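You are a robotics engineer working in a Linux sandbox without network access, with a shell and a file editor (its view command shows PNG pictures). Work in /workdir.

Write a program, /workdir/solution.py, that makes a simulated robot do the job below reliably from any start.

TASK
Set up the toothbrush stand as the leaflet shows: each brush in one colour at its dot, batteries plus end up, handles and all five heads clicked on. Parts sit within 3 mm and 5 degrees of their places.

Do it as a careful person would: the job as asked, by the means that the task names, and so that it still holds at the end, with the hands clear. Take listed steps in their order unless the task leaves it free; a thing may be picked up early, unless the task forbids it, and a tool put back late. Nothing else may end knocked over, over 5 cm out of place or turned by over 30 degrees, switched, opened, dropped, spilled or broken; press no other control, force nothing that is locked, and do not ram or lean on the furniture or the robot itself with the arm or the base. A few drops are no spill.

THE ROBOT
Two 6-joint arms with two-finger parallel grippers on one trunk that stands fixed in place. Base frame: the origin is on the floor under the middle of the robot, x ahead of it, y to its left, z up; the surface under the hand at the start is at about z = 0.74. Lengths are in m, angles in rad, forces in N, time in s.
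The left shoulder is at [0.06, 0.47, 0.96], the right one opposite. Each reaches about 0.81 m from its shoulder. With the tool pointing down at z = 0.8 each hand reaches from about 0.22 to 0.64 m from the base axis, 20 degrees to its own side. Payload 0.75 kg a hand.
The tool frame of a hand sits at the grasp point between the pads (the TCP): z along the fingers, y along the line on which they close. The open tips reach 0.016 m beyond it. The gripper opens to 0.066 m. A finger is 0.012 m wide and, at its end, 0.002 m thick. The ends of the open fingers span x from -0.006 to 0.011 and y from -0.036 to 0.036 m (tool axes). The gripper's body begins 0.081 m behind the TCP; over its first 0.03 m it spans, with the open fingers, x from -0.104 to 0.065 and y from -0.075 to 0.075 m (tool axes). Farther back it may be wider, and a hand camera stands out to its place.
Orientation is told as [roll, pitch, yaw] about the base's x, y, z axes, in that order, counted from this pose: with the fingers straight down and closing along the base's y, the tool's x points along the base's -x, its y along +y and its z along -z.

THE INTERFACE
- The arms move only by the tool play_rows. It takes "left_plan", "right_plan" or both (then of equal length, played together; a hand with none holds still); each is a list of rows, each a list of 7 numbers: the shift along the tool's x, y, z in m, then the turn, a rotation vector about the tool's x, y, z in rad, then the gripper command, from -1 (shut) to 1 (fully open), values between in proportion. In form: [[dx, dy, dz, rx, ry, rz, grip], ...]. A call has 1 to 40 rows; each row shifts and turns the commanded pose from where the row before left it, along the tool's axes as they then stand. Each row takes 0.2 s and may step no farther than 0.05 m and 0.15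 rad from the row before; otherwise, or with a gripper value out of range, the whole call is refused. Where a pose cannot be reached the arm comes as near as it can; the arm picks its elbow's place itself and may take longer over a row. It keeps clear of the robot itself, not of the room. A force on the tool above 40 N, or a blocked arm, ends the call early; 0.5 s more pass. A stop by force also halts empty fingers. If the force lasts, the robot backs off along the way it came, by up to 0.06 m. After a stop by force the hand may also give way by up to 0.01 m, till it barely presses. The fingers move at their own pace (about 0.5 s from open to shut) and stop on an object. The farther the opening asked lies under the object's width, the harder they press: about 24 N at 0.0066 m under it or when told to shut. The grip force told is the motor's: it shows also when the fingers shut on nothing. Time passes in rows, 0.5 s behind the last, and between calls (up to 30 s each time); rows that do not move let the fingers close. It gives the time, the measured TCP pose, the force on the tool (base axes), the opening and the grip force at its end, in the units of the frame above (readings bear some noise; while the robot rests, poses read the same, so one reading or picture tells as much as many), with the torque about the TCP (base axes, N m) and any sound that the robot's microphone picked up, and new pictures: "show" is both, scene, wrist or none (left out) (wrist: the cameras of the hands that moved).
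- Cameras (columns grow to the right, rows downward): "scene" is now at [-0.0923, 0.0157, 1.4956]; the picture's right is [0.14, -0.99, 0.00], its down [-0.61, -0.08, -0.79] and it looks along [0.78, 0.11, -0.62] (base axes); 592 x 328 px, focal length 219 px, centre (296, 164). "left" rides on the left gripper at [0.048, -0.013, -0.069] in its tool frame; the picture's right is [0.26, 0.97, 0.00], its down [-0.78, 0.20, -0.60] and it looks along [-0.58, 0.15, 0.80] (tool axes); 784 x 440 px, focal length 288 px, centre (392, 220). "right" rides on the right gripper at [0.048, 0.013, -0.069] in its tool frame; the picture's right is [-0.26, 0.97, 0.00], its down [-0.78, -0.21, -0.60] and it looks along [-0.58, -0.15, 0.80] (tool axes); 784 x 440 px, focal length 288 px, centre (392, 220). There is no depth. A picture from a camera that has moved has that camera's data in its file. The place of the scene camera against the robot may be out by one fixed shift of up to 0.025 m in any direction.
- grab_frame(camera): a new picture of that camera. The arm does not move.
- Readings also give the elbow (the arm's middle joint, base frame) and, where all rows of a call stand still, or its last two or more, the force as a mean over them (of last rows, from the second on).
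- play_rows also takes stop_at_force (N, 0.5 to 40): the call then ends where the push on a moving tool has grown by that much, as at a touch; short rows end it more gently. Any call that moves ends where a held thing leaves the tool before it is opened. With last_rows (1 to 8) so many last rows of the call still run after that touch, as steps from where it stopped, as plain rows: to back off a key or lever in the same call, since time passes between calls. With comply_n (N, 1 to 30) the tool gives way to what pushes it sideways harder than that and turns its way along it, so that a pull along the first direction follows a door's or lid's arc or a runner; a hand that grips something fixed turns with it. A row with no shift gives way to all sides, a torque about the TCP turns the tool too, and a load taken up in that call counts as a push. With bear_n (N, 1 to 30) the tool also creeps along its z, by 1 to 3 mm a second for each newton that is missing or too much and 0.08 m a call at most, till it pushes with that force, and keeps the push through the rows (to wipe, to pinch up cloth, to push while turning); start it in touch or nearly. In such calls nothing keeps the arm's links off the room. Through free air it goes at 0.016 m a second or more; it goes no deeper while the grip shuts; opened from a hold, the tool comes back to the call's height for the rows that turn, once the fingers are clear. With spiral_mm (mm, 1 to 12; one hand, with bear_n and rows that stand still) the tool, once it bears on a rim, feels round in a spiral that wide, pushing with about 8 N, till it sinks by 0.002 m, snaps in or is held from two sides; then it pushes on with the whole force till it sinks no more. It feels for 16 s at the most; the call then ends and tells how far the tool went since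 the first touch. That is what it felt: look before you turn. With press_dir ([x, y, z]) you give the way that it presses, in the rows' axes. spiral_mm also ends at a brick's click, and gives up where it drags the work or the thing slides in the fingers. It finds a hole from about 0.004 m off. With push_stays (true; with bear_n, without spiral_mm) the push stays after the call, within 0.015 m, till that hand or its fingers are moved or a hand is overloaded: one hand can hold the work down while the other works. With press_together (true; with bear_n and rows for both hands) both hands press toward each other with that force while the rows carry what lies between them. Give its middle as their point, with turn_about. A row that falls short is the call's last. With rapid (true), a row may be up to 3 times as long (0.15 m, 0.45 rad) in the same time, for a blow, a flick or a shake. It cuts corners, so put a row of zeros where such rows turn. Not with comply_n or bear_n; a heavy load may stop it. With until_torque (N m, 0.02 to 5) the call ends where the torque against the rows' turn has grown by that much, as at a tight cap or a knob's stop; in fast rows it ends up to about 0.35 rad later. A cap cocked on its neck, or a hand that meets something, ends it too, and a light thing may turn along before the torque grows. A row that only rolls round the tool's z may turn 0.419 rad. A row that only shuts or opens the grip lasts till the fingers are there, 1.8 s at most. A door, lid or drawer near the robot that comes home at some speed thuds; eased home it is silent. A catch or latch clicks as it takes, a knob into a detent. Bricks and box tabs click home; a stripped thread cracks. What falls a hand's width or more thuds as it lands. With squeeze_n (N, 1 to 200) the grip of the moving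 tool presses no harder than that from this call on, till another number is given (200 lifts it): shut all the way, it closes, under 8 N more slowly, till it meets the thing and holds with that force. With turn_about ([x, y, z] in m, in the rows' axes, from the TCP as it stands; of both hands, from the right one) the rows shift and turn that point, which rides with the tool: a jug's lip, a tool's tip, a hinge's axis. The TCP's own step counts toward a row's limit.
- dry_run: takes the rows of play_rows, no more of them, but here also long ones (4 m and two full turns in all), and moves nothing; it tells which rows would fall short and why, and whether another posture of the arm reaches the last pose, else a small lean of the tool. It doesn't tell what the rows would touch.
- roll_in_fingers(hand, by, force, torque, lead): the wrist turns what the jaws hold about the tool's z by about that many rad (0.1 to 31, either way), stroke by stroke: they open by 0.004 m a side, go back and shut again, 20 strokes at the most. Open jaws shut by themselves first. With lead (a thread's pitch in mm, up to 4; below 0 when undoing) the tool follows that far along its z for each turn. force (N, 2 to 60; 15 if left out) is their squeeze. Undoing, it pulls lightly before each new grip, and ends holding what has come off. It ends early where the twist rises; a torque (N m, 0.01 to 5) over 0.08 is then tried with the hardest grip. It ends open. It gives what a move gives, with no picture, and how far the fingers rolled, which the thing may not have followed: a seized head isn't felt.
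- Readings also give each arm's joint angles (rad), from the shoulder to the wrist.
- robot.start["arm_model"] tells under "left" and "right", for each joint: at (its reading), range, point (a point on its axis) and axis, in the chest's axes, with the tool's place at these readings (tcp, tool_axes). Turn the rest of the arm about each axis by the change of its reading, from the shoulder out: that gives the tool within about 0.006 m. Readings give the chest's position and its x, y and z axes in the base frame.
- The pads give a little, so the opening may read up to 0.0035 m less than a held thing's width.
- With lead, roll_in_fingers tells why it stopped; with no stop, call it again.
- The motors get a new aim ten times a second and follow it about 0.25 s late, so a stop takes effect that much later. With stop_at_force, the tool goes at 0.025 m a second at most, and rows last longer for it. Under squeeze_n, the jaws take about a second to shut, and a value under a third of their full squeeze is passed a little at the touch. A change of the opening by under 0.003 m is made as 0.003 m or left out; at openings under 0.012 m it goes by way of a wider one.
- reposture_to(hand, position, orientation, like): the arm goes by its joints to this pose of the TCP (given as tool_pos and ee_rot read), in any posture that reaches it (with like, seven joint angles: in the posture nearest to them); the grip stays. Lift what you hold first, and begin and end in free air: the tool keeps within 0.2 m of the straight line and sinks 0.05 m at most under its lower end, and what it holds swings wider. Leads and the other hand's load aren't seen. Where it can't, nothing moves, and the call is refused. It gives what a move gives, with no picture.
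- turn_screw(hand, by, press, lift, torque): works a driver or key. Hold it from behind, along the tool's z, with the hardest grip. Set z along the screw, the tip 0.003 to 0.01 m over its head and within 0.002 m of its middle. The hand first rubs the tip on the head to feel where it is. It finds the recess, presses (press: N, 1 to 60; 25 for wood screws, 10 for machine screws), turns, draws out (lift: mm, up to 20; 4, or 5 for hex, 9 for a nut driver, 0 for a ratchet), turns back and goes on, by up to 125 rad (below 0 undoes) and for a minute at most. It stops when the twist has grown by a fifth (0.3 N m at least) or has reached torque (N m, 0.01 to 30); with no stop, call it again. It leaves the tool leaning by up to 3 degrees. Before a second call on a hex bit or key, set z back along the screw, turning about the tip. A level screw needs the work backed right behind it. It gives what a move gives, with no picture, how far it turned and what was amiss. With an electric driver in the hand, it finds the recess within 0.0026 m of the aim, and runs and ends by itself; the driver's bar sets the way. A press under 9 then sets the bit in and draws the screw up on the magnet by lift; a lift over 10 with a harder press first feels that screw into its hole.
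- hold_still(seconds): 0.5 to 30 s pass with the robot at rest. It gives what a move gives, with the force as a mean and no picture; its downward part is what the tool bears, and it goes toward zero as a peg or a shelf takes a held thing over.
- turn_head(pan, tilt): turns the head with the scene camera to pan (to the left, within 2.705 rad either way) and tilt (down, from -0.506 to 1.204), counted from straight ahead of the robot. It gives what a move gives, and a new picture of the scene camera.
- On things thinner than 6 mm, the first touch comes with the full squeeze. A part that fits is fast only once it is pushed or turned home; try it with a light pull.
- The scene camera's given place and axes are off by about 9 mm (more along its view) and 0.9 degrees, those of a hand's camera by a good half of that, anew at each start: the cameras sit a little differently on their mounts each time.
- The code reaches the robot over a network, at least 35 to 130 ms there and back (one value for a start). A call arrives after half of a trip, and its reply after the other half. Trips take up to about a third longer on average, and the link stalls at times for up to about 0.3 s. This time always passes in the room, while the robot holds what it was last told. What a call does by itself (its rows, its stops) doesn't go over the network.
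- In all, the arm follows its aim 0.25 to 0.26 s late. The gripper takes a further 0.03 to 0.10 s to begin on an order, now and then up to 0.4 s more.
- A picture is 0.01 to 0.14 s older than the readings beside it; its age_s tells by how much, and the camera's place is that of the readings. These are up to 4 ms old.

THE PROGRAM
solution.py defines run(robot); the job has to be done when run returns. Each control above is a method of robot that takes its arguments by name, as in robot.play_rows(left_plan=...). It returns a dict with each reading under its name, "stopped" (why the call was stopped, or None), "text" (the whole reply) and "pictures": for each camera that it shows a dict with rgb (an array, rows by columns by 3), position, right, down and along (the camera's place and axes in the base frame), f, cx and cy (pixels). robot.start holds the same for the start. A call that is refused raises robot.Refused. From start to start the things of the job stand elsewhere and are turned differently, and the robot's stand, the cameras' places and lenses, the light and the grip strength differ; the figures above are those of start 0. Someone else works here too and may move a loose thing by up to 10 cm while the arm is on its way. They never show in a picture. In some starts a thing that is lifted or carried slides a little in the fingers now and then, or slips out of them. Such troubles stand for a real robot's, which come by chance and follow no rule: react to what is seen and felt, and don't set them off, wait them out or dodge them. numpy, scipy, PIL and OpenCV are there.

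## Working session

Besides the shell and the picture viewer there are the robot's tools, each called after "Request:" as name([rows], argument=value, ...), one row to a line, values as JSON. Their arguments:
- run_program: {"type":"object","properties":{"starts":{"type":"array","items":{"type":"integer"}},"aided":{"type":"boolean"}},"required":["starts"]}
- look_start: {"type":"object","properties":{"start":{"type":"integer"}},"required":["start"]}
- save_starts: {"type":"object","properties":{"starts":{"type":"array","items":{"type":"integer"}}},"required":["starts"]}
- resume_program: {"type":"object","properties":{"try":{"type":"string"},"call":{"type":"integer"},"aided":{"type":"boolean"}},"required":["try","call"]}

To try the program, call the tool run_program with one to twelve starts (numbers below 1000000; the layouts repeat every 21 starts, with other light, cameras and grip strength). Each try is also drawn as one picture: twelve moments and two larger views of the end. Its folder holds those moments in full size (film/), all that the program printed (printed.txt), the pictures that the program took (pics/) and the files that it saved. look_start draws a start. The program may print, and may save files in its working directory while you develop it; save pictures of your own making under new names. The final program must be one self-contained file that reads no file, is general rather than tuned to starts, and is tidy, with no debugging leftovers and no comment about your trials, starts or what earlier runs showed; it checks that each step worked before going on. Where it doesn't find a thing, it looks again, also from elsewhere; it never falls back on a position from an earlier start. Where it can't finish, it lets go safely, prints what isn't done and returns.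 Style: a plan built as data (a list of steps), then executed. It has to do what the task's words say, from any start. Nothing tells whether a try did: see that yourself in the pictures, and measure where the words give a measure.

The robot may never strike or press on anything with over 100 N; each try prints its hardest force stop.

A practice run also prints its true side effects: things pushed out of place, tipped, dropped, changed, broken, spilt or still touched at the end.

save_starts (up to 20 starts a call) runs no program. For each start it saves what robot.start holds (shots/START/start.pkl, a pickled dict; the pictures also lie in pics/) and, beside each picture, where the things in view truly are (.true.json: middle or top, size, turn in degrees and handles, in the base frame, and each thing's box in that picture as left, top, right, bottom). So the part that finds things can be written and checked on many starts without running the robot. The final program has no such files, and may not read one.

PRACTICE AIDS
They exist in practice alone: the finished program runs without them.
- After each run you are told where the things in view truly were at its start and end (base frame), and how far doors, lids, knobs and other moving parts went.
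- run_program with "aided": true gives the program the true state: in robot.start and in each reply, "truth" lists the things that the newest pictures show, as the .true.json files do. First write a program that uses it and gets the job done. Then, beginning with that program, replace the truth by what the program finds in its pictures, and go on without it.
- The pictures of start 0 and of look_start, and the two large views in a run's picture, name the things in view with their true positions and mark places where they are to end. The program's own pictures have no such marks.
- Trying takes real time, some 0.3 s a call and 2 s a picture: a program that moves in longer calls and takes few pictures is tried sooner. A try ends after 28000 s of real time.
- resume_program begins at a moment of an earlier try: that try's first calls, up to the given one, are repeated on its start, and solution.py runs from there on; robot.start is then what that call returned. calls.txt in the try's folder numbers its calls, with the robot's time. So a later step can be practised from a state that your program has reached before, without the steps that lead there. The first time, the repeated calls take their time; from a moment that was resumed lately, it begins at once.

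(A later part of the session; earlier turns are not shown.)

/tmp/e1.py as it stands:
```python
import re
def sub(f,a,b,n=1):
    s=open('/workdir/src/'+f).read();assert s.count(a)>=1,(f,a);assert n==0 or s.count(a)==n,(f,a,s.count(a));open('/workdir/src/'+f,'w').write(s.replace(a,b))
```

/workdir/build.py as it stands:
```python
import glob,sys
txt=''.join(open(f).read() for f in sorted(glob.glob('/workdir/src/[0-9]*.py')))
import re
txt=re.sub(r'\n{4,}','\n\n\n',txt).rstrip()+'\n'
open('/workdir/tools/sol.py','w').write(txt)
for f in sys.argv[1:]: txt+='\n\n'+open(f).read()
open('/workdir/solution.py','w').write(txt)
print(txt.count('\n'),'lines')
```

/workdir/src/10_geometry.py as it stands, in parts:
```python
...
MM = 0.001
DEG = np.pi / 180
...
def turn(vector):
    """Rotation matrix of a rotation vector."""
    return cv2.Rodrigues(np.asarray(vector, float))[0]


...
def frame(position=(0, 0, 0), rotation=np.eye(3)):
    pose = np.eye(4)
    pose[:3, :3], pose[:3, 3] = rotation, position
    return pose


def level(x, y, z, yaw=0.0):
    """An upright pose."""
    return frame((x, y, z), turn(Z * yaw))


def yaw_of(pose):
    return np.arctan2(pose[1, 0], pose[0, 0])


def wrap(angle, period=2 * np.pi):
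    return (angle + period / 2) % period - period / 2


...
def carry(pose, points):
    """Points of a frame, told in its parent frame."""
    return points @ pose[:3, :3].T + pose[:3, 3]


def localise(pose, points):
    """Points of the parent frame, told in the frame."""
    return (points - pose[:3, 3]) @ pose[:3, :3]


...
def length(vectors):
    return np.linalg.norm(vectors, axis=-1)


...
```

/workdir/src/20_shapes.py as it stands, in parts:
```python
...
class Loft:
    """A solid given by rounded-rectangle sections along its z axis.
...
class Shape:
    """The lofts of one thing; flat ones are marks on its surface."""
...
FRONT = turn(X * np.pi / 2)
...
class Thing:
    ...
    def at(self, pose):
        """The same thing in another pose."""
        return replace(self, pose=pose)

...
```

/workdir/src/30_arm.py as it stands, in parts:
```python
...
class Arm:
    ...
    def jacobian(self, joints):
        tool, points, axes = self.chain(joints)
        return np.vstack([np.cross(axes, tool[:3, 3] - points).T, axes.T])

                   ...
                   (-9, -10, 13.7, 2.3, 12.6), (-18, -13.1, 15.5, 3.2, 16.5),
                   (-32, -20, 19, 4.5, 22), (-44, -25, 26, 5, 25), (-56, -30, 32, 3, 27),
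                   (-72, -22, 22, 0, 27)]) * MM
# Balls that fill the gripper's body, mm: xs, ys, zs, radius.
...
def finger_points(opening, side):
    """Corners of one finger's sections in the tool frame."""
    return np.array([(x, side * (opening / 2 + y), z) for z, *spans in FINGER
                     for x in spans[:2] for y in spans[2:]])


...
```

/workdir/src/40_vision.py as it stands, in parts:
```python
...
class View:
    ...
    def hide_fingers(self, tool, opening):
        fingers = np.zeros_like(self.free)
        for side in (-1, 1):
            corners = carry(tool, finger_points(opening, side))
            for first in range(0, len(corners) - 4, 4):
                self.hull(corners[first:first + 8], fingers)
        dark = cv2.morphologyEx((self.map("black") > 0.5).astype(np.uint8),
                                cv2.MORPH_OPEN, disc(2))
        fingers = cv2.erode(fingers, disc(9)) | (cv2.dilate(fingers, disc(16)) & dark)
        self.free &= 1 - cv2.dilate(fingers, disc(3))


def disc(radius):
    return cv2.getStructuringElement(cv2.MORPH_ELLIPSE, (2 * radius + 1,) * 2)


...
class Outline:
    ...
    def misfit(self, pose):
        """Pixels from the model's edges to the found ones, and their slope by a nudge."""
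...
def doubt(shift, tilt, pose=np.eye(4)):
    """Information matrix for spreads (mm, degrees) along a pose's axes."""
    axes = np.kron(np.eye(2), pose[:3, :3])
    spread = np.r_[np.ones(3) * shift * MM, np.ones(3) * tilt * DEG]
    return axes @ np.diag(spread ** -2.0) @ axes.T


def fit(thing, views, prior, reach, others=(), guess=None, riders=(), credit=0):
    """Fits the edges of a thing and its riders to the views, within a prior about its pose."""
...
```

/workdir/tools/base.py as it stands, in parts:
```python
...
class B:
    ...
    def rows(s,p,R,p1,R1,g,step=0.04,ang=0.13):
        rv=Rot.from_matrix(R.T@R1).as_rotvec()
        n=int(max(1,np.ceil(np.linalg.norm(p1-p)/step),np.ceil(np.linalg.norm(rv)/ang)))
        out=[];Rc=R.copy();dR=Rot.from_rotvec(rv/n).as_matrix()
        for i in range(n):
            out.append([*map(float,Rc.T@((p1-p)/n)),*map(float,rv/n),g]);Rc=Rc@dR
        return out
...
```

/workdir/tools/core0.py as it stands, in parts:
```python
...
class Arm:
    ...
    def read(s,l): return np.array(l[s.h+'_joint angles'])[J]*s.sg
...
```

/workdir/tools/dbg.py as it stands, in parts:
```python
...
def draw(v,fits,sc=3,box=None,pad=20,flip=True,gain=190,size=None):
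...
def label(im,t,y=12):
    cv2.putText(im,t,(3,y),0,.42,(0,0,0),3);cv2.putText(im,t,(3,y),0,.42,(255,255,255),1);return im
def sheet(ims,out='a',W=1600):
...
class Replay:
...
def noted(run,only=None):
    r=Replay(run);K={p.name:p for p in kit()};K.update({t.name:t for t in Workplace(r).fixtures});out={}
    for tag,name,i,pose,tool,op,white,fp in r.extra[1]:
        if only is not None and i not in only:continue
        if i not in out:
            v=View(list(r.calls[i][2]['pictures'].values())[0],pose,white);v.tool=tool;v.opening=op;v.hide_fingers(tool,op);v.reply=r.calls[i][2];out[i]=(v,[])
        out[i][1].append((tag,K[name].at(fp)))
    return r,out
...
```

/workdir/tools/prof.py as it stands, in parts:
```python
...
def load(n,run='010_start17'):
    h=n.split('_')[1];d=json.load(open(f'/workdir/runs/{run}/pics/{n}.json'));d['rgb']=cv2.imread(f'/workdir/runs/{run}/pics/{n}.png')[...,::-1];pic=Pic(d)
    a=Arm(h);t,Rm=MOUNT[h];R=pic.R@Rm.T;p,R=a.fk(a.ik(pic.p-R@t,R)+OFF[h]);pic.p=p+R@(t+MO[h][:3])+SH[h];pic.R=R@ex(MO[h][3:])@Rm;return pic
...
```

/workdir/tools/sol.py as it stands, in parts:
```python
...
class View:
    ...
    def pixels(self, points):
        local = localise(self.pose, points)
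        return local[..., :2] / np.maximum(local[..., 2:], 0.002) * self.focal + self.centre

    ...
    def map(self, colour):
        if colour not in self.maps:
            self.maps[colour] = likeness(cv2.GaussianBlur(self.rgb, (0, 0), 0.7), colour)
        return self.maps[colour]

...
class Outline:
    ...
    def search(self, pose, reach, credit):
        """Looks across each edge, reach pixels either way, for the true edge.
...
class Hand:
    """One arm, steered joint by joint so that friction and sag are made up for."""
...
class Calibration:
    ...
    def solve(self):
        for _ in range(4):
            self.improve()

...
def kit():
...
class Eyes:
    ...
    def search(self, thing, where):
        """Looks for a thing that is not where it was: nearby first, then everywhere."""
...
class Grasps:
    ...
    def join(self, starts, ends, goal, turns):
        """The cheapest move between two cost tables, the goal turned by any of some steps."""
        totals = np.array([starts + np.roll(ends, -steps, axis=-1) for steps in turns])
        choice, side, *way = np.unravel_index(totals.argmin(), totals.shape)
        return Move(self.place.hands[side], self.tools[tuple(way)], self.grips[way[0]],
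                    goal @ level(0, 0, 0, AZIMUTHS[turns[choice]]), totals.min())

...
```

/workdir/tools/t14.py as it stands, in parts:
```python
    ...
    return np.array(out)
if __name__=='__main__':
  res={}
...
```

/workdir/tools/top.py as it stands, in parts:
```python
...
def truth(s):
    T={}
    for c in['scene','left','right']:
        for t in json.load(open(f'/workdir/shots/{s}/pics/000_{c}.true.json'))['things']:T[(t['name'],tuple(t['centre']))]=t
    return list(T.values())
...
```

View /workdir/view/a.png

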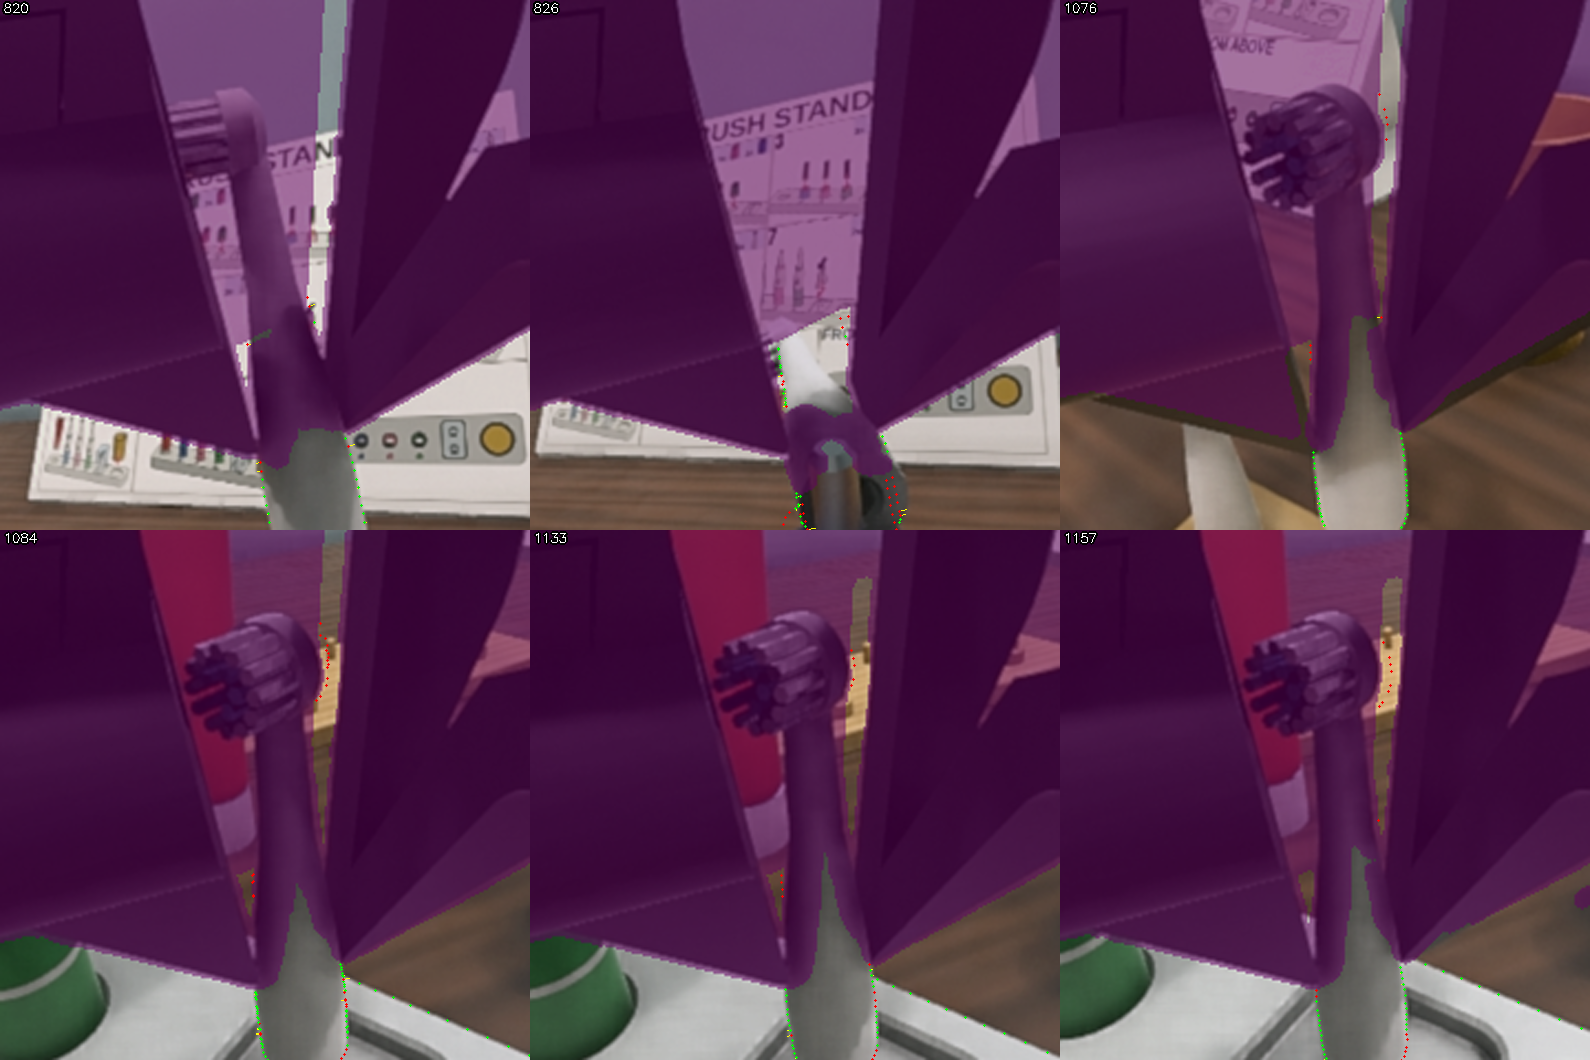

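```bash
cd /workdir/tools; cat > t17.py <<'EOF'
from dbg import *
import sys
for run in sys.argv[2:]:
    r=Replay(run);kind=sys.argv[1];K={p.name:p for p in kit()};line=run;last=0
    for tag,name,i,pose,tool,op,white,fp in r.extra[1]:
        if name not in K or K[name].kind!=kind or tag=='slip':continue
        t=K[name].at(fp);T=[x for x in r.calls[i][2].get('truth') or [] if kind in x['name'] and 'board' not in x['name'] and length(t.middle-x['centre'])<.018]
        if tag=='pre' and last!='pre':print(line);line=f'{i}:'
        last=tag
        if T:x=T[0];line+=f" {tag[0]}{wrap(x['yaw']-yaw_of(fp)/DEG,360):+.0f}/{x['tilt']}"
        else:line+=' '+tag[0]
    print(line)
EOF
python t17.py head 021_start30 021_start32 021_start35 019_start13 2>&1 | cut -c1-260; ls ../runs/*/log.pkl | tr '\n' ' '
```

```text
021_start30
803: p p h h h h h h h b b b b
1001: p p h h h h h b
1033: p+0/0 p+0/0 h h h h h b
1068: p+0/0 p+0/0 h+0/1 h h+0/3 h+0/2 h+0/3 h-1/2 h+0/3 h-1/3 h-1/4 h-0/3 h-1/3 h-0/3 h-1/4 h-1/3 h-0/2 b-1/2
1172: p-1/0 p-1/0 p-1/0 h-2/0 h-2/3 h-2/1 h-2/3 h-1/5 h+1/1 b+1/1
021_start32
674: p p p h h h h h h h h h h h h h h h h b b b b
899: p p h h h h h
940: p p p h h h h h h h h b
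1129: p p p p p h h h h h h h h h h b
1192: p p p h h h h h b
021_start35
640: p p h h
666: p p p p h h
708: p p p h h h h h h h h h h h h h h h h h
836: p p p+2/0 h+1/0 h+1/1
873: p p+2/0 p+2/0 p+2/0 h-1/1 h h h h h h h b
1069: p p+1/0 h+0/0 h h h h h h h h h b
019_start13
664: p p h h+6/2 h+7/2 h+7/1 h+7/1 b+7/1
701: p-0/0 p-0/0 h+1/0 h+0/2 h+1/3 h+1/2 h+1/2 h+1/0 b+2/0
738: p-0/0 p-0/0 h-0/1 h+0/2 h+0/2 h+1/2 h+0/2 h+1/1 b+2/0
778: p-1/0 p-1/0 h-0/1 h+0/1 h-1/2 h+1/2 h+1/0 b+1/0
815: p-0/0 p-0/0 h-0/1 h-1/2 h-1/2 h-1/2 h-2/2 b-4/2
../runs/003_start0/log.pkl ../runs/004_start2/log.pkl ../runs/005_start2/log.pkl ../runs/006_start17/log.pkl ../runs/006_start5/log.pkl ../runs/007_start17/log.pkl ../runs/009_start17/log.pkl ../runs/011_start17/log.pkl ../runs/012_start17/log.pkl ../runs/013_start14/log.pkl ../runs/013_start19/log.pkl ../runs/013_start3/log.pkl ../runs/013_start8/log.pkl ../runs/014_start0/log.pkl ../runs/014_start10/log.pkl ../runs/014_start2/log.pkl ../runs/014_start5/log.pkl ../runs/015_start2/log.pkl ../runs/018_start11/log.pkl ../runs/018_start13/log.pkl ../runs/019_start11/log.pkl ../runs/019_start13/log.pkl ../runs/019_start2/log.pkl ../runs/021_start21/log.pkl ../runs/021_start30/log.pkl ../runs/021_start32/log.pkl ../runs/021_start35/log.pkl 
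```

```bash
cd /workdir/tools; cat > a_.py <<'EOF'
from dbg import *
ims=[]
for run,J in (('021_start30',[807,820,1005,1037,1072,1084,1176]),('021_start32',[903,1086,1090,1198]),('021_start35',[644,1019,1073]),('019_start13',[669,682,718,837])):
    r=Replay(run);idx=sorted({n[2] for n in r.extra[1] if n[1]=='head' and n[0] in('pre','held')});J=[min(idx,key=lambda i:abs(i-j)) for j in J]
    r,N=noted(run,J)
    for j in J:
        v,L=N[j];t=[t for a,t in L if t.kind=='head'][0];c=v.pixels(carry(t.pose,np.array([0,-.004,.0655])));d=length(v.eye-carry(t.pose,np.array([0,0,.0655])))
        R=int(13e-3*v.focal/d);im=cv2.getRectSubPix(np.ascontiguousarray(v.raw[...,::-1]),(2*R,2*R),tuple(map(float,c)));im=cv2.resize(im,(265,265),interpolation=cv2.INTER_CUBIC)[::-1,::-1]
        im=(255*(im/255.)**.7).astype('u1');e=localise(t.pose,v.eye)-[0,0,.0655]
        ims.append(label(im,f'{j} d{d*1e3:.0f} az{np.degrees(np.arctan2(e[0],-e[1])):.0f} el{np.degrees(np.arcsin(e[2]/d)):.0f}'))
sheet(ims)
EOF
python a_.py
```

```text
(no output)
```

View /workdir/view/a.png

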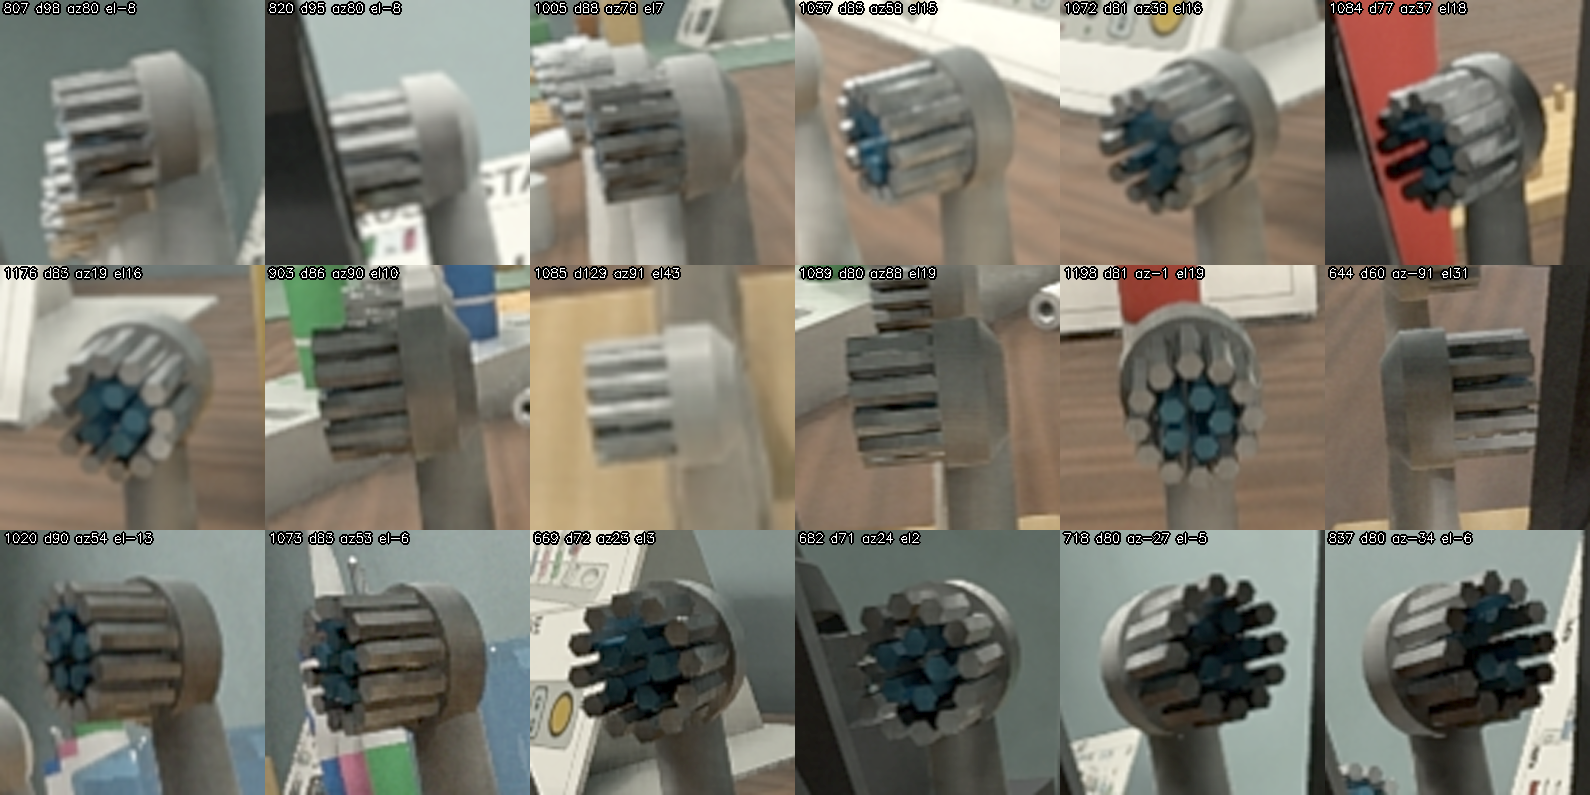

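```bash
cd /workdir/tools; cat > a_.py <<'EOF'
from dbg import *
ims=[]
for run,J in (('021_start30',[820,1072]),('021_start35',[712,1019]),('019_start13',[682])):
    r=Replay(run);idx=sorted({n[2] for n in r.extra[1] if n[1]=='head' and n[0] in('pre','held')});J=[min(idx,key=lambda i:abs(i-j)) for j in J]
    r,N=noted(run,J)
    for j in J:
        v,L=N[j];im=(255*(v.raw[...,::-1]/255.)**.45).astype('u1').copy()
        for side in(-1,1):
            c=carry(v.tool,finger_points(v.opening,side));u=v.pixels(c).reshape(-1,4,2)
            for k in range(4):cv2.polylines(im,[np.clip(u[:,k],-3000,3000).astype(np.int32)],False,[(0,0,255),(0,255,0),(255,0,0),(0,255,255)][k])
            for k,p in enumerate(u[:,2]):cv2.putText(im,str(k),tuple(np.clip(p,-999,2000).astype(int).tolist()),0,.4,(255,255,255))
        ims.append(label(im,f'{j} op{v.opening*1e3:.1f}'))
sheet(ims[:4]);print([t for t in r.truth.values() if 'head' in t['name']][0])
EOF
python a_.py
```

```text
{'name': 'brush head', 'centre': [0.581, -0.076, 0.788], 'size': [0.015, 0.018, 0.072], 'yaw': -59.0, 'tilt': 0, 'foot_top_z': [0.752, 0.824]}
```

View /workdir/view/a.png

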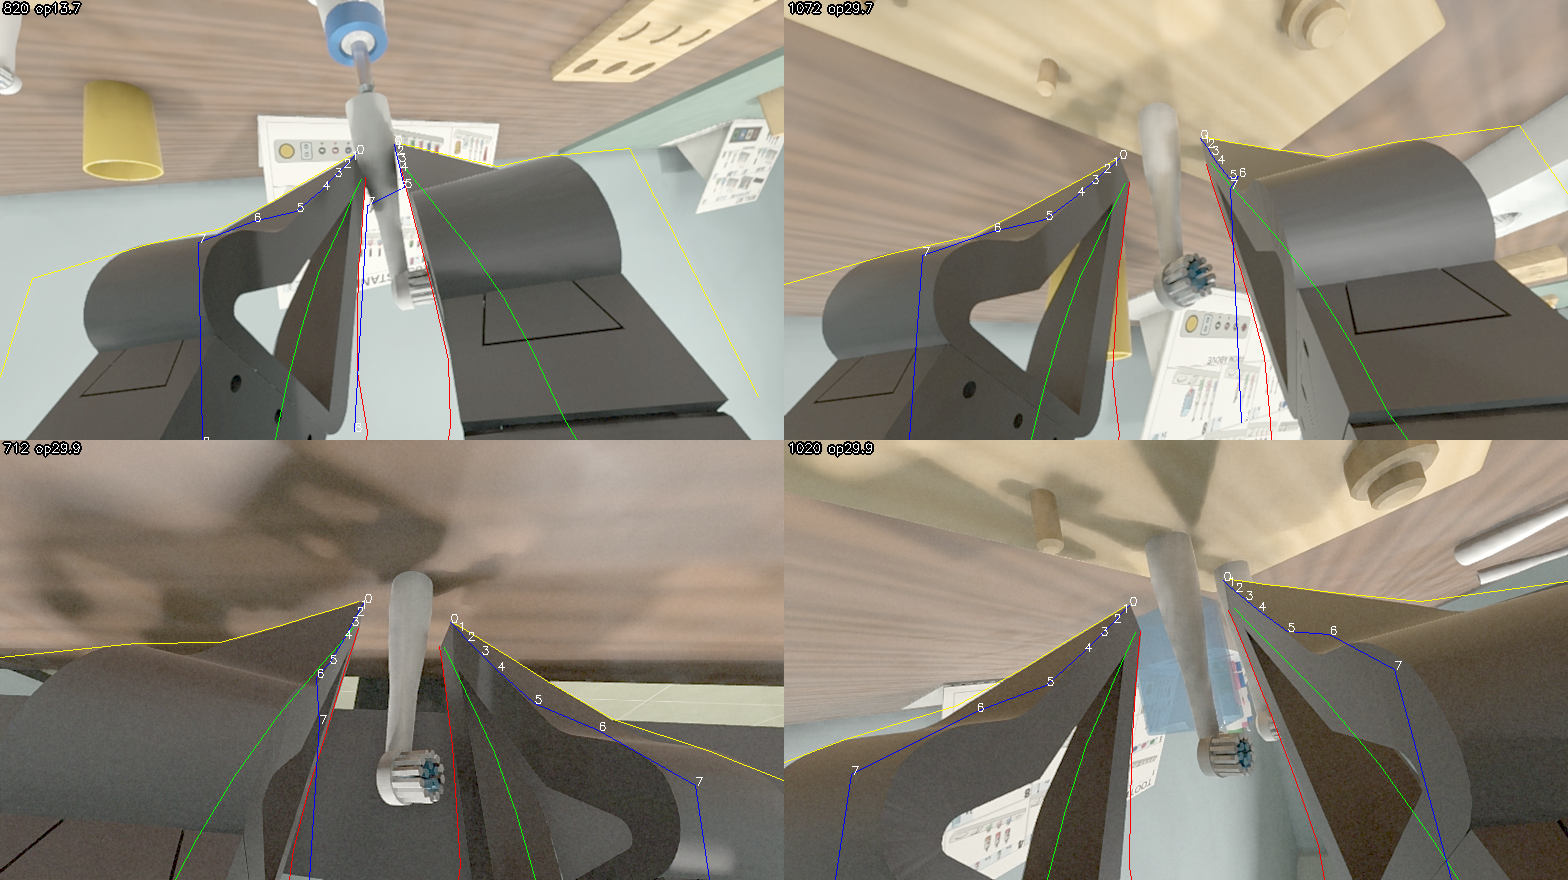

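```bash
cd /workdir; cat > /tmp/e3.py <<'EOF'
exec(open('/tmp/e1.py').read())
sub('30_arm.py','''(-44, -25, 26, 5, 25), (-56, -30, 32, 3, 27),
                   (-72, -22, 22, 0, 27)''','''(-44, -25, 26, 6, 25), (-56, -30, 32, 8, 27),
                   (-72, -22, 22, 9, 27)''')
sub('40_vision.py','cv2.erode(fingers, disc(9)) | (cv2.dilate(fingers, disc(16)) & dark)','cv2.erode(fingers, disc(5)) | (cv2.dilate(fingers, disc(5)) & dark)')
sub('40_vision.py','self.free &= 1 - cv2.dilate(fingers, disc(3))','self.free &= 1 - cv2.dilate(fingers, disc(2))')
EOF
python /tmp/e3.py; python build.py; cd tools; cat > hd.py <<'EOF'
from dbg import *
def headshape(R=6.8,front=3.4,back=-0.8,cone=-3,cr=4.2,ring=5.2,tr=1.1,tip=11,bring=2,btip=10.5,zc=65.3,body=((0,7.25),(10,7.25),(55,3.5),(60,3.5))):
    F=frame(Z*zc*MM,FRONT)
    def tuft(rad,ang,end,col):return Loft([(front,tr,col),(end,tr,col)],F@frame(turn(Z*ang*DEG)@X*rad*MM))
    return Shape(Loft([(z,r,'white') for z,r in body]),Loft([(cone,cr,'white'),(back,R,'white'),(front,R,'shade')],F),
      *[tuft(ring,a,tip,'shade') for a in range(0,360,30)],*[tuft(bring,a,btip,'shade') for a in range(0,360,72)])
def previews():
    import os
    if os.path.exists('/tmp/pv.pkl'):return pickle.load(open('/tmp/pv.pkl','rb'))
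    out=[]
    for run in('021_start30','021_start32','021_start35','019_start13'):
        r=Replay(run);n=r.extra[1];J=[a[2] for a,b,c in zip(n[1:],n[2:],n) if a[0]=='pre' and a[1]=='head' and b[0]=='held']
        B={a[2]:max([b for b in n if b[0] in('board',) and b[2]<=a[2]],key=lambda b:b[2])[2]>a[2]-12 for a in n if a[2] in J}
        r,N=noted(run,J)
        for j in J:
            v,L=N[j];v.reply=None;v.picture=None;v.maps={}
            if B[j]:out.append((run[-2:],j,v,L[0][1].pose))
    pickle.dump(out,open('/tmp/pv.pkl','wb'));return out
if __name__=='__main__':
    H=[p for p in kit() if p.kind=='head'][0];ims=[];Zs=[];Es=[]
    sh=headshape();t0=time.time()
    for run,j,v,pose in previews():
        t=replace(H,pose=pose);f=fit(t,[v],doubt((1,1,.5),(.5,.5,.1)),5,credit=.3)
        o=f.outlines[0];e=o.misfit(f.pose)[0];d=length(carry(f.pose,o.points)-v.eye);ok=(o.weight>.5)&(np.abs(o.along[:,2])>.9)&(o.points[:,2]<.058)
        Zs+=list(o.points[ok,2]*1e3);Es+=list((e*d/v.focal*1e3)[ok])
        t=replace(H,shape=sh,pose=f.pose);f=fit(t,[v],doubt((1,1,.5),(.5,.5,.1)),3,credit=.3)
        c=v.pixels(carry(t.pose,np.array([0,-.004,.0655])));R=int(11e-3*v.focal/length(v.eye-carry(t.pose,Z*.0655)));v.free[:]=1
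        ims.append(label(draw(v,f,box=(int(c[0]-R),int(c[1]-R),int(c[0]+R),int(c[1]+R)),size=(320,320),gain=300),f'{run} {j} m{f.match:.2f} n{f.count}'))
    Zs,Es=np.array(Zs),np.array(Es);print(time.time()-t0,len(ims))
    print([(z,round(float(np.median(Es[np.abs(Zs-z)<2.5])),2)) for z in range(2,58,5)]);sheet(ims[:15])
EOF
python hd.py
```

```text
2437 lines
3.6918861865997314 20
[(2, 0.13), (7, 0.11), (12, 0.21), (17, 0.15), (22, 0.2), (27, 0.14), (32, -0.1), (37, -0.35), (42, -0.49), (47, -0.31), (52, -0.11), (57, -0.02)]
```

View /workdir/view/a.png

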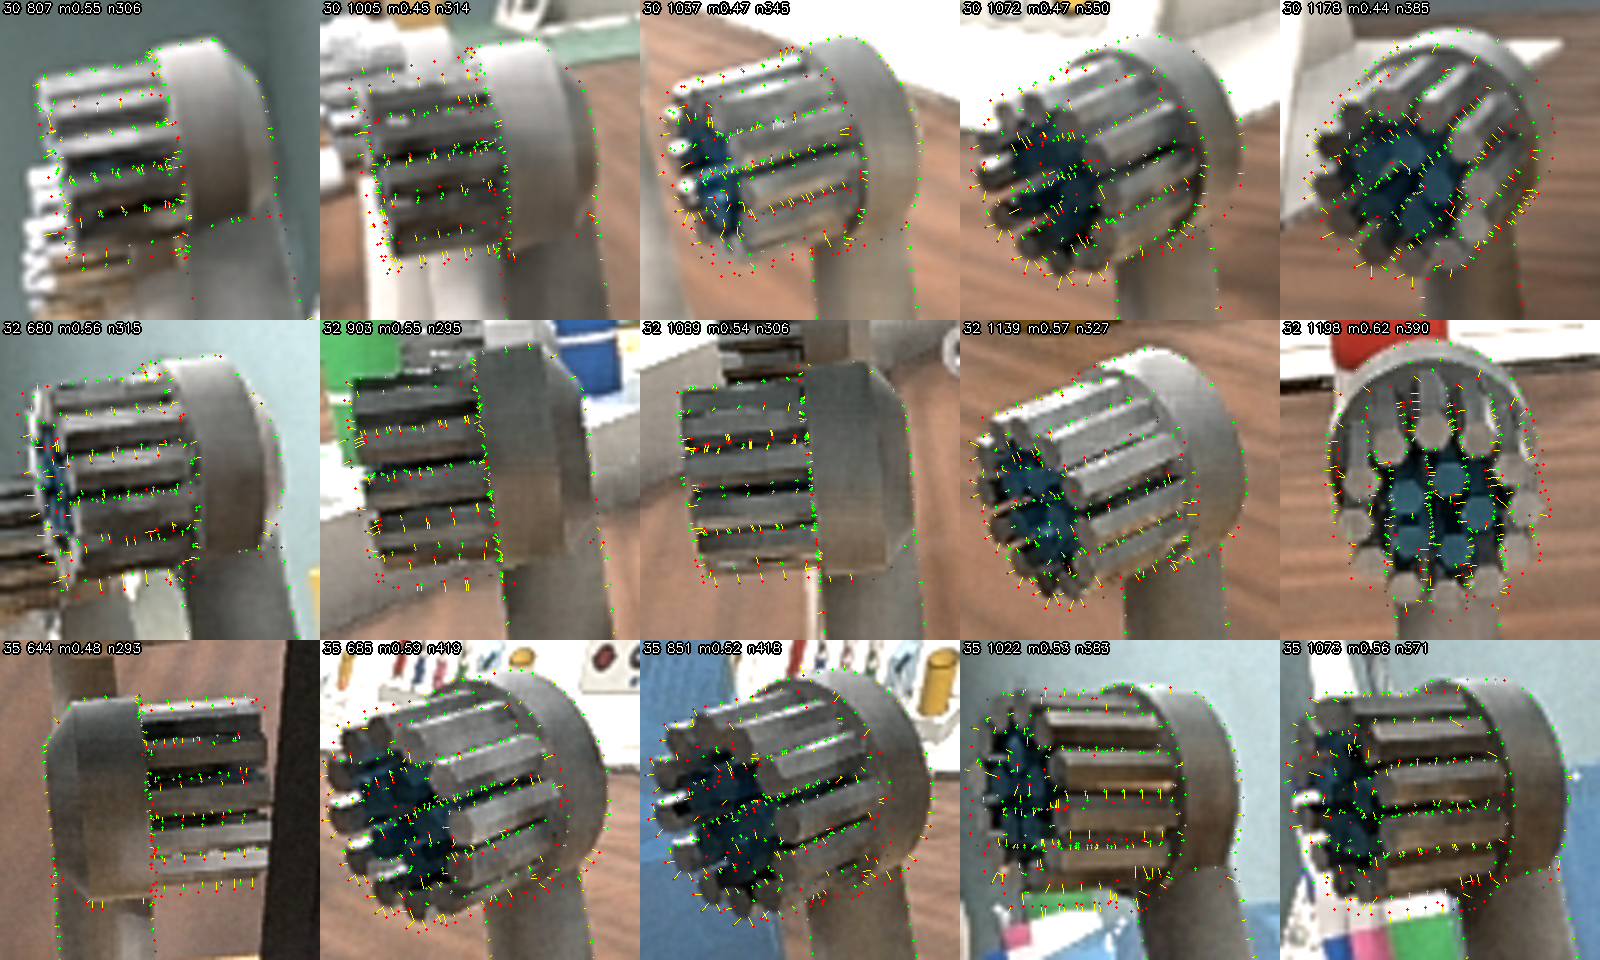

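```bash
cd /workdir/tools; cat > a_.py <<'EOF'
from hd import *
H=[p for p in kit() if p.kind=='head'][0];PV=previews()
body=((0,7.35),(12,7.3),(25,6.2),(42,4.1),(60,3.45))
P=dict(R=6.5,front=3.4,back=-0.8,cone=-3,cr=4.2,ring=4.8,tr=1.0,tip=11,bring=2,btip=10.5,zc=65.5)
poses=[p[3] for p in PV]
def score(P,upd=False):
    sh=headshape(**P,body=body);S=[]
    for k,(run,j,v,pose) in enumerate(PV):
        f=fit(replace(H,shape=sh,pose=pose),[v],doubt((1,1,.5),(.5,.5,.1)),3,guess=poses[k],credit=.3)
        o=f.outlines[0];e=o.misfit(f.pose)[0];top=o.points[:,2]>.058;S.append((o.weight*np.exp(-e**2))[top].mean())
        if upd:poses[k]=f.pose
    return np.mean(S)
best=score(P,True);best=score(P,True);print(best)
for st in(.3,.15):
  for k in P:
    for s in(1,-1):
        imp=False
        while True:
            Q=dict(P);Q[k]=round(P[k]+s*st*(.5 if k=='tr' else 1),2);x=score(Q)
            if x<=best+.001:break
            P,best,imp=Q,x,True
        if imp:break
  best=score(P,True);print(P,best,flush=True)
sh=headshape(**P,body=body)
for k,(run,j,v,pose) in enumerate(PV):
    t=replace(H,shape=sh,pose=poses[k]);e=localise(t.pose,v.eye);R=[]
    for y in(-12,-8,-4,0,4,8,12):
        f=fit(t,[v],doubt(1,(1.5,1.5,10)),3,guess=t.pose@level(0,0,0,y*DEG),credit=.3);o=f.outlines[0];x=o.misfit(f.pose)[0]
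        R.append(((o.weight*np.exp(-x**2)).mean(),wrap(yaw_of(f.pose)-yaw_of(pose))/DEG))
    print(run,j,'az%.0f'%np.degrees(np.arctan2(e[0],-e[1])),'best %.2f %.1f'%max(R),np.array(R)[:,1].round(1))
EOF
time python a_.py
```

```text
0.41824872191232243
{'R': 6.5, 'front': 3.1, 'back': -0.8, 'cone': -3, 'cr': 4.2, 'ring': 4.8, 'tr': 1.0, 'tip': 10.4, 'bring': 2.3, 'btip': 10.5, 'zc': 65.8} 0.4662454278171264
{'R': 6.35, 'front': 3.1, 'back': -0.95, 'cone': -3, 'cr': 4.2, 'ring': 4.8, 'tr': 1.0, 'tip': 10.4, 'bring': 2.3, 'btip': 10.5, 'zc': 65.8} 0.4725207065353569
30 807 az80 best 0.46 -3.3 [-4.7 -3.4 -3.1 -3.3 -2.3 -1.3  0.6]
30 1005 az79 best 0.44 -0.7 [-3.4 -2.6 -0.7 -0.5 -0.5 -0.3  2.3]
30 1037 az57 best 0.47 2.2 [-10.7  -2.8  -0.3   1.    2.2   3.9   9.5]
30 1072 az38 best 0.45 -0.7 [-9.7 -1.9 -0.7 -0.7  0.1  5.5  9.4]
30 1178 az18 best 0.43 -0.6 [-12.4  -4.7  -0.8  -0.6   0.3   5.7   9.7]
32 680 az71 best 0.53 -0.2 [-10.2  -3.7  -0.2   0.8   1.2   1.5   3. ]
32 903 az90 best 0.62 1.4 [-2.5  0.9  1.4  1.9  1.9  2.2  5.5]
32 1089 az88 best 0.55 0.6 [-9.1 -6.   0.6  1.   1.5  3.5  5. ]
32 1139 az49 best 0.53 0.3 [-9.5 -4.2  0.2  0.3  0.8  6.8 10.2]
32 1198 az-1 best 0.55 -0.4 [-12.6 -11.7  -2.2  -0.4   0.8   9.   11.4]
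35 644 az-91 best 0.40 -0.5 [-10.9  -3.6  -2.8  -0.5   0.8   3.7   6.8]
35 685 az43 best 0.57 2.0 [-10.   -1.6   2.    2.7   4.3   9.   10.6]
35 851 az41 best 0.53 0.4 [-11.   -2.6   0.4   0.5   2.8   8.2   9.3]
35 1022 az54 best 0.52 -0.1 [-8.4 -3.5 -0.6 -0.5 -0.1  2.9 10.1]
35 1073 az53 best 0.54 -0.0 [-7.5 -1.2  0.  -0.   0.3  4.6 10.7]
13 669 az23 best 0.54 2.9 [-8.  -1.8  2.6  2.9  3.5  8.1 12.6]
13 706 az-26 best 0.62 -0.2 [-11.5  -8.2  -0.2  -0.2  -0.1   3.5  11.9]
13 743 az-26 best 0.60 -0.1 [-11.3  -8.6  -0.2  -0.1  -0.1   3.8  11.9]
13 783 az-25 best 0.51 -0.2 [-12.   -9.3  -0.2   0.1   0.2   5.2  13.1]
13 820 az-36 best 0.56 0.4 [-11.2  -5.9   0.1   0.3   0.4   5.2  12.2]
real	0m50.254s
user	0m50.018s
sys	0m0.572s
```

```bash
cd /workdir/runs; python3 - <<'EOF'
import re,numpy as np
for s in (30,32,35):
    L=open(f'021_start{s}/printed.txt').read().split('\n');kind='';rows=[];miss=None
    for l in L:
        if l.startswith('STEP'):kind=l.split()[1]+l.split("'")[1][0]+re.search(r", (\d+), \d+\)",l).group(1)
        if l.startswith(' miss'):miss=np.array(l.split('[')[1].split(']')[0].split(),float)
        if re.match(r'   -?\d+:',l) and miss is not None and not kind.startswith(('ring','hood','handle')):
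            V=[np.array(x.split(),float) for x in re.findall(r'\) \[([^\]]*)\]',l)]
            rows.append(f"{kind} m{np.hypot(*miss[:2]):.1f}>"+','.join(f'{np.hypot(*v):.1f}' for v in V[:4]))
    print(s,' | '.join(rows))
EOF
cd ../tools; cat t19.py; python - <<'EOF'
from dbg import *
r=Replay('021_start30');h=Hand(r,'right');prev=None
cmd=None
for i in range(816,826):
    n,k,rep=r.calls[i]
    if n!='play_rows':continue
    h.reply=rep;q=h.reading;rows=np.array(k['right_plan'])
    print(i,len(rows),(rows[:,:3].sum(0)*1e3).round(1),'dq',None if prev is None else ((q-prev)*1e3).round(1),np.array(rep['right_tool_pos'])*1e3);prev=q
print(np.linalg.solve(h.arm.jacobian(q),[0,0,-1,0,0,0]))
EOF
```

```text
30 casel24 m1.2>1.3,1.3,0.3,0.6 | casel8 m1.0>2.3,1.8,0.3 | casel8 m0.5>0.9,1.4,1.3,0.6 | batteryl8 m2.4>0.3,0.7,0.9,1.5 | batteryl16 m0.2>1.2,1.0,1.4,1.6 | batteryl32 m1.3>8.3 | batteryl32 m0.9>0.4,0.6,0.9,0.8 | headr48 m1.4>3.0,1.4,0.9,2.5 | headr32 m0.8>0.6,1.3,1.7,1.5 | headr24 m0.9>2.2,2.2,1.5,1.4 | headr24 m1.6>1.3,1.3,1.5,1.6 | headr24 m1.8>0.6,0.8,0.9,0.9 | headr24 m0.9>1.7,3.4,3.3,3.4 | headr24 m1.2>0.9,0.7,0.7,0.6 | headr24 m0.8>0.4,0.9,1.0,1.0 | headr24 m3.6>0.1,0.8,2.4,2.4 | headr24 m0.6>0.4,0.6,1.1,0.7 | tubel16 m1.2>1.2,0.7,0.7,0.6 | cupr56 m0.6>1.0,1.2,1.8
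32 casel8 m0.5>0.5,1.4,1.8 | casel24 m1.1>0.2,0.1,0.3,0.3 | casel8 m0.4>2.1,4.7,3.1,1.3 | batteryl8 m0.7>0.8,0.9,0.7,0.8 | batteryl32 m0.7>1.9,2.0,1.2,0.9 | batteryl40 m3.0>0.9,1.2,0.7,1.3 | batteryl40 m0.4>1.4,1.1,0.6,0.4 | headr40 m0.1>0.4,0.1,0.7,1.3 | headr40 m1.0>1.0,1.0,0.4,0.5 | headr24 m3.1>0.3,0.3,0.3,1.1 | headr16 m1.1>2.1,2.1,2.0,2.1 | headr16 m0.5>0.4,0.5,0.4,0.4 | headr16 m0.3>0.3,0.2,0.2,0.3 | headr16 m0.4>0.1,0.1,0.2,0.3 | tuber32 m0.2>0.9,1.0,0.7,1.3 | tubel32 m0.7>0.8,1.3 | cupl48 m0.2>0.3,0.1,0.8,1.3
35 casel8 m1.2>1.1,2.7,2.6,2.5 | casel8 m0.2>0.8,0.4,0.5,0.2 | casel16 m0.8>1.1,0.4,0.6,0.6 | casel24 m1.0>1.6,0.1,1.2,1.4 | batteryl8 m1.3>1.2,0.5,1.6,0.4 | batteryl16 m0.8>0.2,1.5,1.2,1.9 | batteryl24 m0.8>0.6,0.8,0.3,2.5 | headr8 m1.3>3.0,2.6,0.5,0.2 | headr24 m1.3>1.6,1.5,2.2,2.1 | headl24 m0.2>0.4,0.9,0.9,1.4 | headl24 m0.5>1.9,1.9,1.7,1.7 | headl24 m0.9>0.5,0.7,2.5,4.0 | headl24 m1.9>1.5,1.1,1.1,2.5 | headl24 m0.3>1.3,1.2,0.7,1.0 | headl24 m1.8>0.8,0.7,0.6,1.0 | headl24 m1.4>3.4,2.5,1.2,0.7 | headr24 m1.4>2.9,1.9,1.8,0.8 | headr48 m1.1>1.7,0.9,1.0,1.2 | headr40 m0.9>1.7,1.5,1.0,1.4 | headr40 m0.6>0.9,1.5 | tubel16 m0.5>0.1,0.1,0.8 | cupr24 m0.9>1.5,0.2,2.2,0.6
from dbg import *
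import sys
r=Replay(sys.argv[1])
for i in range(int(sys.argv[2]),int(sys.argv[3])):
    n,k,x=r.calls[i]
    if n=='grab_frame':print(i,'grab');continue
    s=k.get('hand') or ('left' if 'left_plan' in k else 'right');rows=np.array(k.get(s+'_plan',[[0]*7]))
    print(i,n[:5],s[0],len(rows),'sum',(rows[:,:3].sum(0)*1e3).round(),'pos',np.array(x[s+'_tool_pos']).round(3).tolist(),np.array(x[s+'_ee_rot']).round(2).tolist(),'q',np.array(x[s+'_joint angles'])[READ_JOINTS].round(2).tolist(),'F',np.round(x[s+'_wrist_force']).tolist(),round(x[s+'_opening']*1e3),x.get('heard') or '',(x['stopped'] or '')[:90])
816 8 [7.7 2.3 7. ] dq None [443.5 112.  932.8]
817 8 [ 1.  -0.   0.1] dq [ 0.8  6.8 -5.   2.1 -2.  -4. ] [443.1 113.3 930.2]
818 8 [-0.1 -0.9 -1. ] dq [ 3.2 -1.4  8.5 -7.   3.3  9. ] [441.4 112.4 927.9]
819 8 [-1.6 -1.  -1. ] dq [ -3.7 -10.    8.4   2.9  -7.1  -5. ] [442.7 111.4 931.7]
821 3 [ 2.8 -0.4  3.4] dq [ 0.2  5.7 -2.8 16.1 -8.1  3. ] [440.9 113.9 928.3]
822 2 [ 0.1 -1.2  1.1] dq [-2.6 -0.2  0.4 -0.  -2.6  0. ] [442.4 113.3 928.5]
823 4 [ 0.3 -1.4  1.5] dq [ -0.1   0.2   3.2 -18.8  -0.9   2. ] [444.3 112.1 928.7]
824 4 [11.  -0.6  7.1] dq [ -0.2  -0.3  10.3 -21.1 -17.   21. ] [445.9 112.6 928. ]
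825 4 [11.7 -0.6  7.7] dq [ -2.2  25.3  -4.   18.9  16.3 -18. ] [445.  109.3 909.1]
[ 0.    0.88  1.68 -1.41 -2.05  2.07]
```

```bash
cd /workdir/tools; sed -n '/call 637 /,/TROUBLE/p' ../runs/021_start35/printed.txt | cut -c1-200; python t19.py 021_start35 650 662 | cut -c1-175; cat > t20.py <<'EOF'
from dbg import *
import sys
r=Replay(sys.argv[1]);lo,hi=map(int,sys.argv[2:4]);step=int(sys.argv[4]) if len(sys.argv)>4 else 1
I=[(i,x) for c,l,x,i in r.shots if lo<=i<=hi][::step][:8]
sheet([label(cv2.resize(list(x['pictures'].values())[0]['rgb'][0:400,152:632,::-1][::-1,::-1].copy(),None,fx=.83,fy=.83),str(i)) for i,x in I])
EOF
python t20.py 021_start35 644 668
```

```text
STEP head blue head [('right', 0.1, 8, 12), ('left', 1.5, 40, 12)] call 637 t1198 cpu188
  [640]board peg board m0.67/0.81 n338 [ 0.9  1.4 -0.8] [ 0.5 -0.2 -0.2]
  [640]pre head m0.71/0.71 n111 [ 0.  -0.   1.7] [ 0.1 -0.2 -0. ]
  [644]pre head m0.51/0.51 n165 [ 0.4 -0.2  0.8] [ 0.  -0.3  0. ]
 at [ 0.08 -0.1   1.05]
 grip [-0.6 -0.4 -0.7 -1.1  1.  -6. ] 11.9 27.8
 lift [0.1, -0.2, -3.5] [-1.61 -1.03 -1.25]
  [648]held head m0.62/0.62 n104 [ 0.5  0.3 -0.9] [-0.2 -0.6  0. ]
  [651]held head m0.50/0.50 n83 [ 0.3 -0.  -1.4] [ 1.1 -5.6 -0.1]
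   7:5.3(1) [-3.   0.1]   4:3.7(7) [-2.5 -0.7]   3:3.1(7) [-0.5 -0.1]   0N:3.0(12) [0.  0.2]    4N:2.9(18) [0.5 0.5] 
STEP head blue head [('left', 1.0, 40, 12)] call 661 t1273 cpu193
  [666]pre head m0.10/0.09 n114 [ 0.8 -1.6  0.3] [ 0.   0.1 -0.4]
TROUBLE Lost('the head is not where it was') 667
650 play_ r 7 sum [ 8.  6. 95.] pos [0.302, -0.17, 0.799] [-0.05, -0.09, 2.86] q [0.84, 0.41, 1.96, 0.14, 0.77, -2.12] F [0.0, 1.0, 1.0] 12  
651 grab
652 play_ r 10 sum [-5. -1. 16.] pos [0.297, -0.167, 0.782] [-0.03, 0.0, 2.86] q [0.9, 0.44, 1.99, 0.01, 0.69, -1.96] F [-0.0, -1.0, 2.0] 12  
653 play_ r 2 sum [1. 1. 3.] pos [0.295, -0.169, 0.777] [-0.02, -0.01, 2.87] q [0.9, 0.45, 1.99, 0.02, 0.69, -1.98] F [-2.0, -2.0, 1.0] 12  
654 play_ r 2 sum [ 1. -0.  2.] pos [0.295, -0.17, 0.775] [-0.02, -0.01, 2.87] q [0.9, 0.45, 1.99, 0.02, 0.69, -1.98] F [-2.0, -3.0, 7.0] 12  
655 play_ r 2 sum [ 1. -1.  1.] pos [0.297, -0.169, 0.775] [-0.03, -0.0, 2.87] q [0.9, 0.45, 1.99, 0.02, 0.67, -1.99] F [-1.0, 1.0, 7.0] 12  
656 play_ r 4 sum [ 0. -0.  2.] pos [0.298, -0.168, 0.775] [-0.03, 0.0, 2.87] q [0.9, 0.45, 1.99, 0.02, 0.67, -1.99] F [-2.0, -2.0, 12.0] 12  
657 play_ r 4 sum [-1.  3.  4.] pos [0.298, -0.168, 0.775] [-0.04, 0.0, 2.87] q [0.9, 0.45, 1.99, 0.02, 0.66, -1.99] F [-1.0, -0.0, 18.0] 12  
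658 play_ r 4 sum [  3.  -6. -12.] pos [0.298, -0.168, 0.775] [-0.04, 0.0, 2.87] q [0.9, 0.45, 1.99, 0.02, 0.66, -1.99] F [-0.0, 0.0, -1.0] 12  
659 play_ r 3 sum [0. 0. 0.] pos [0.299, -0.168, 0.775] [-0.04, 0.0, 2.87] q [0.9, 0.45, 1.99, 0.02, 0.66, -1.99] F [0.0, 0.0, -1.0] 22  
660 play_ r 10 sum [  5.  -6. -73.] pos [0.303, -0.17, 0.842] [-0.04, 0.0, 2.87] q [0.88, 0.3, 1.95, 0.01, 0.86, -1.99] F [0.0, 0.0, -3.0] 22  
661 play_ r 31 sum [ 361.  -91. -198.] pos [0.339, -0.554, 1.046] [-0.03, -0.07, -0.23] q [-0.28, -0.26, 1.9, -0.02, 1.44, -0.04] F [4.0, 0.0, 0.0] 22  
```

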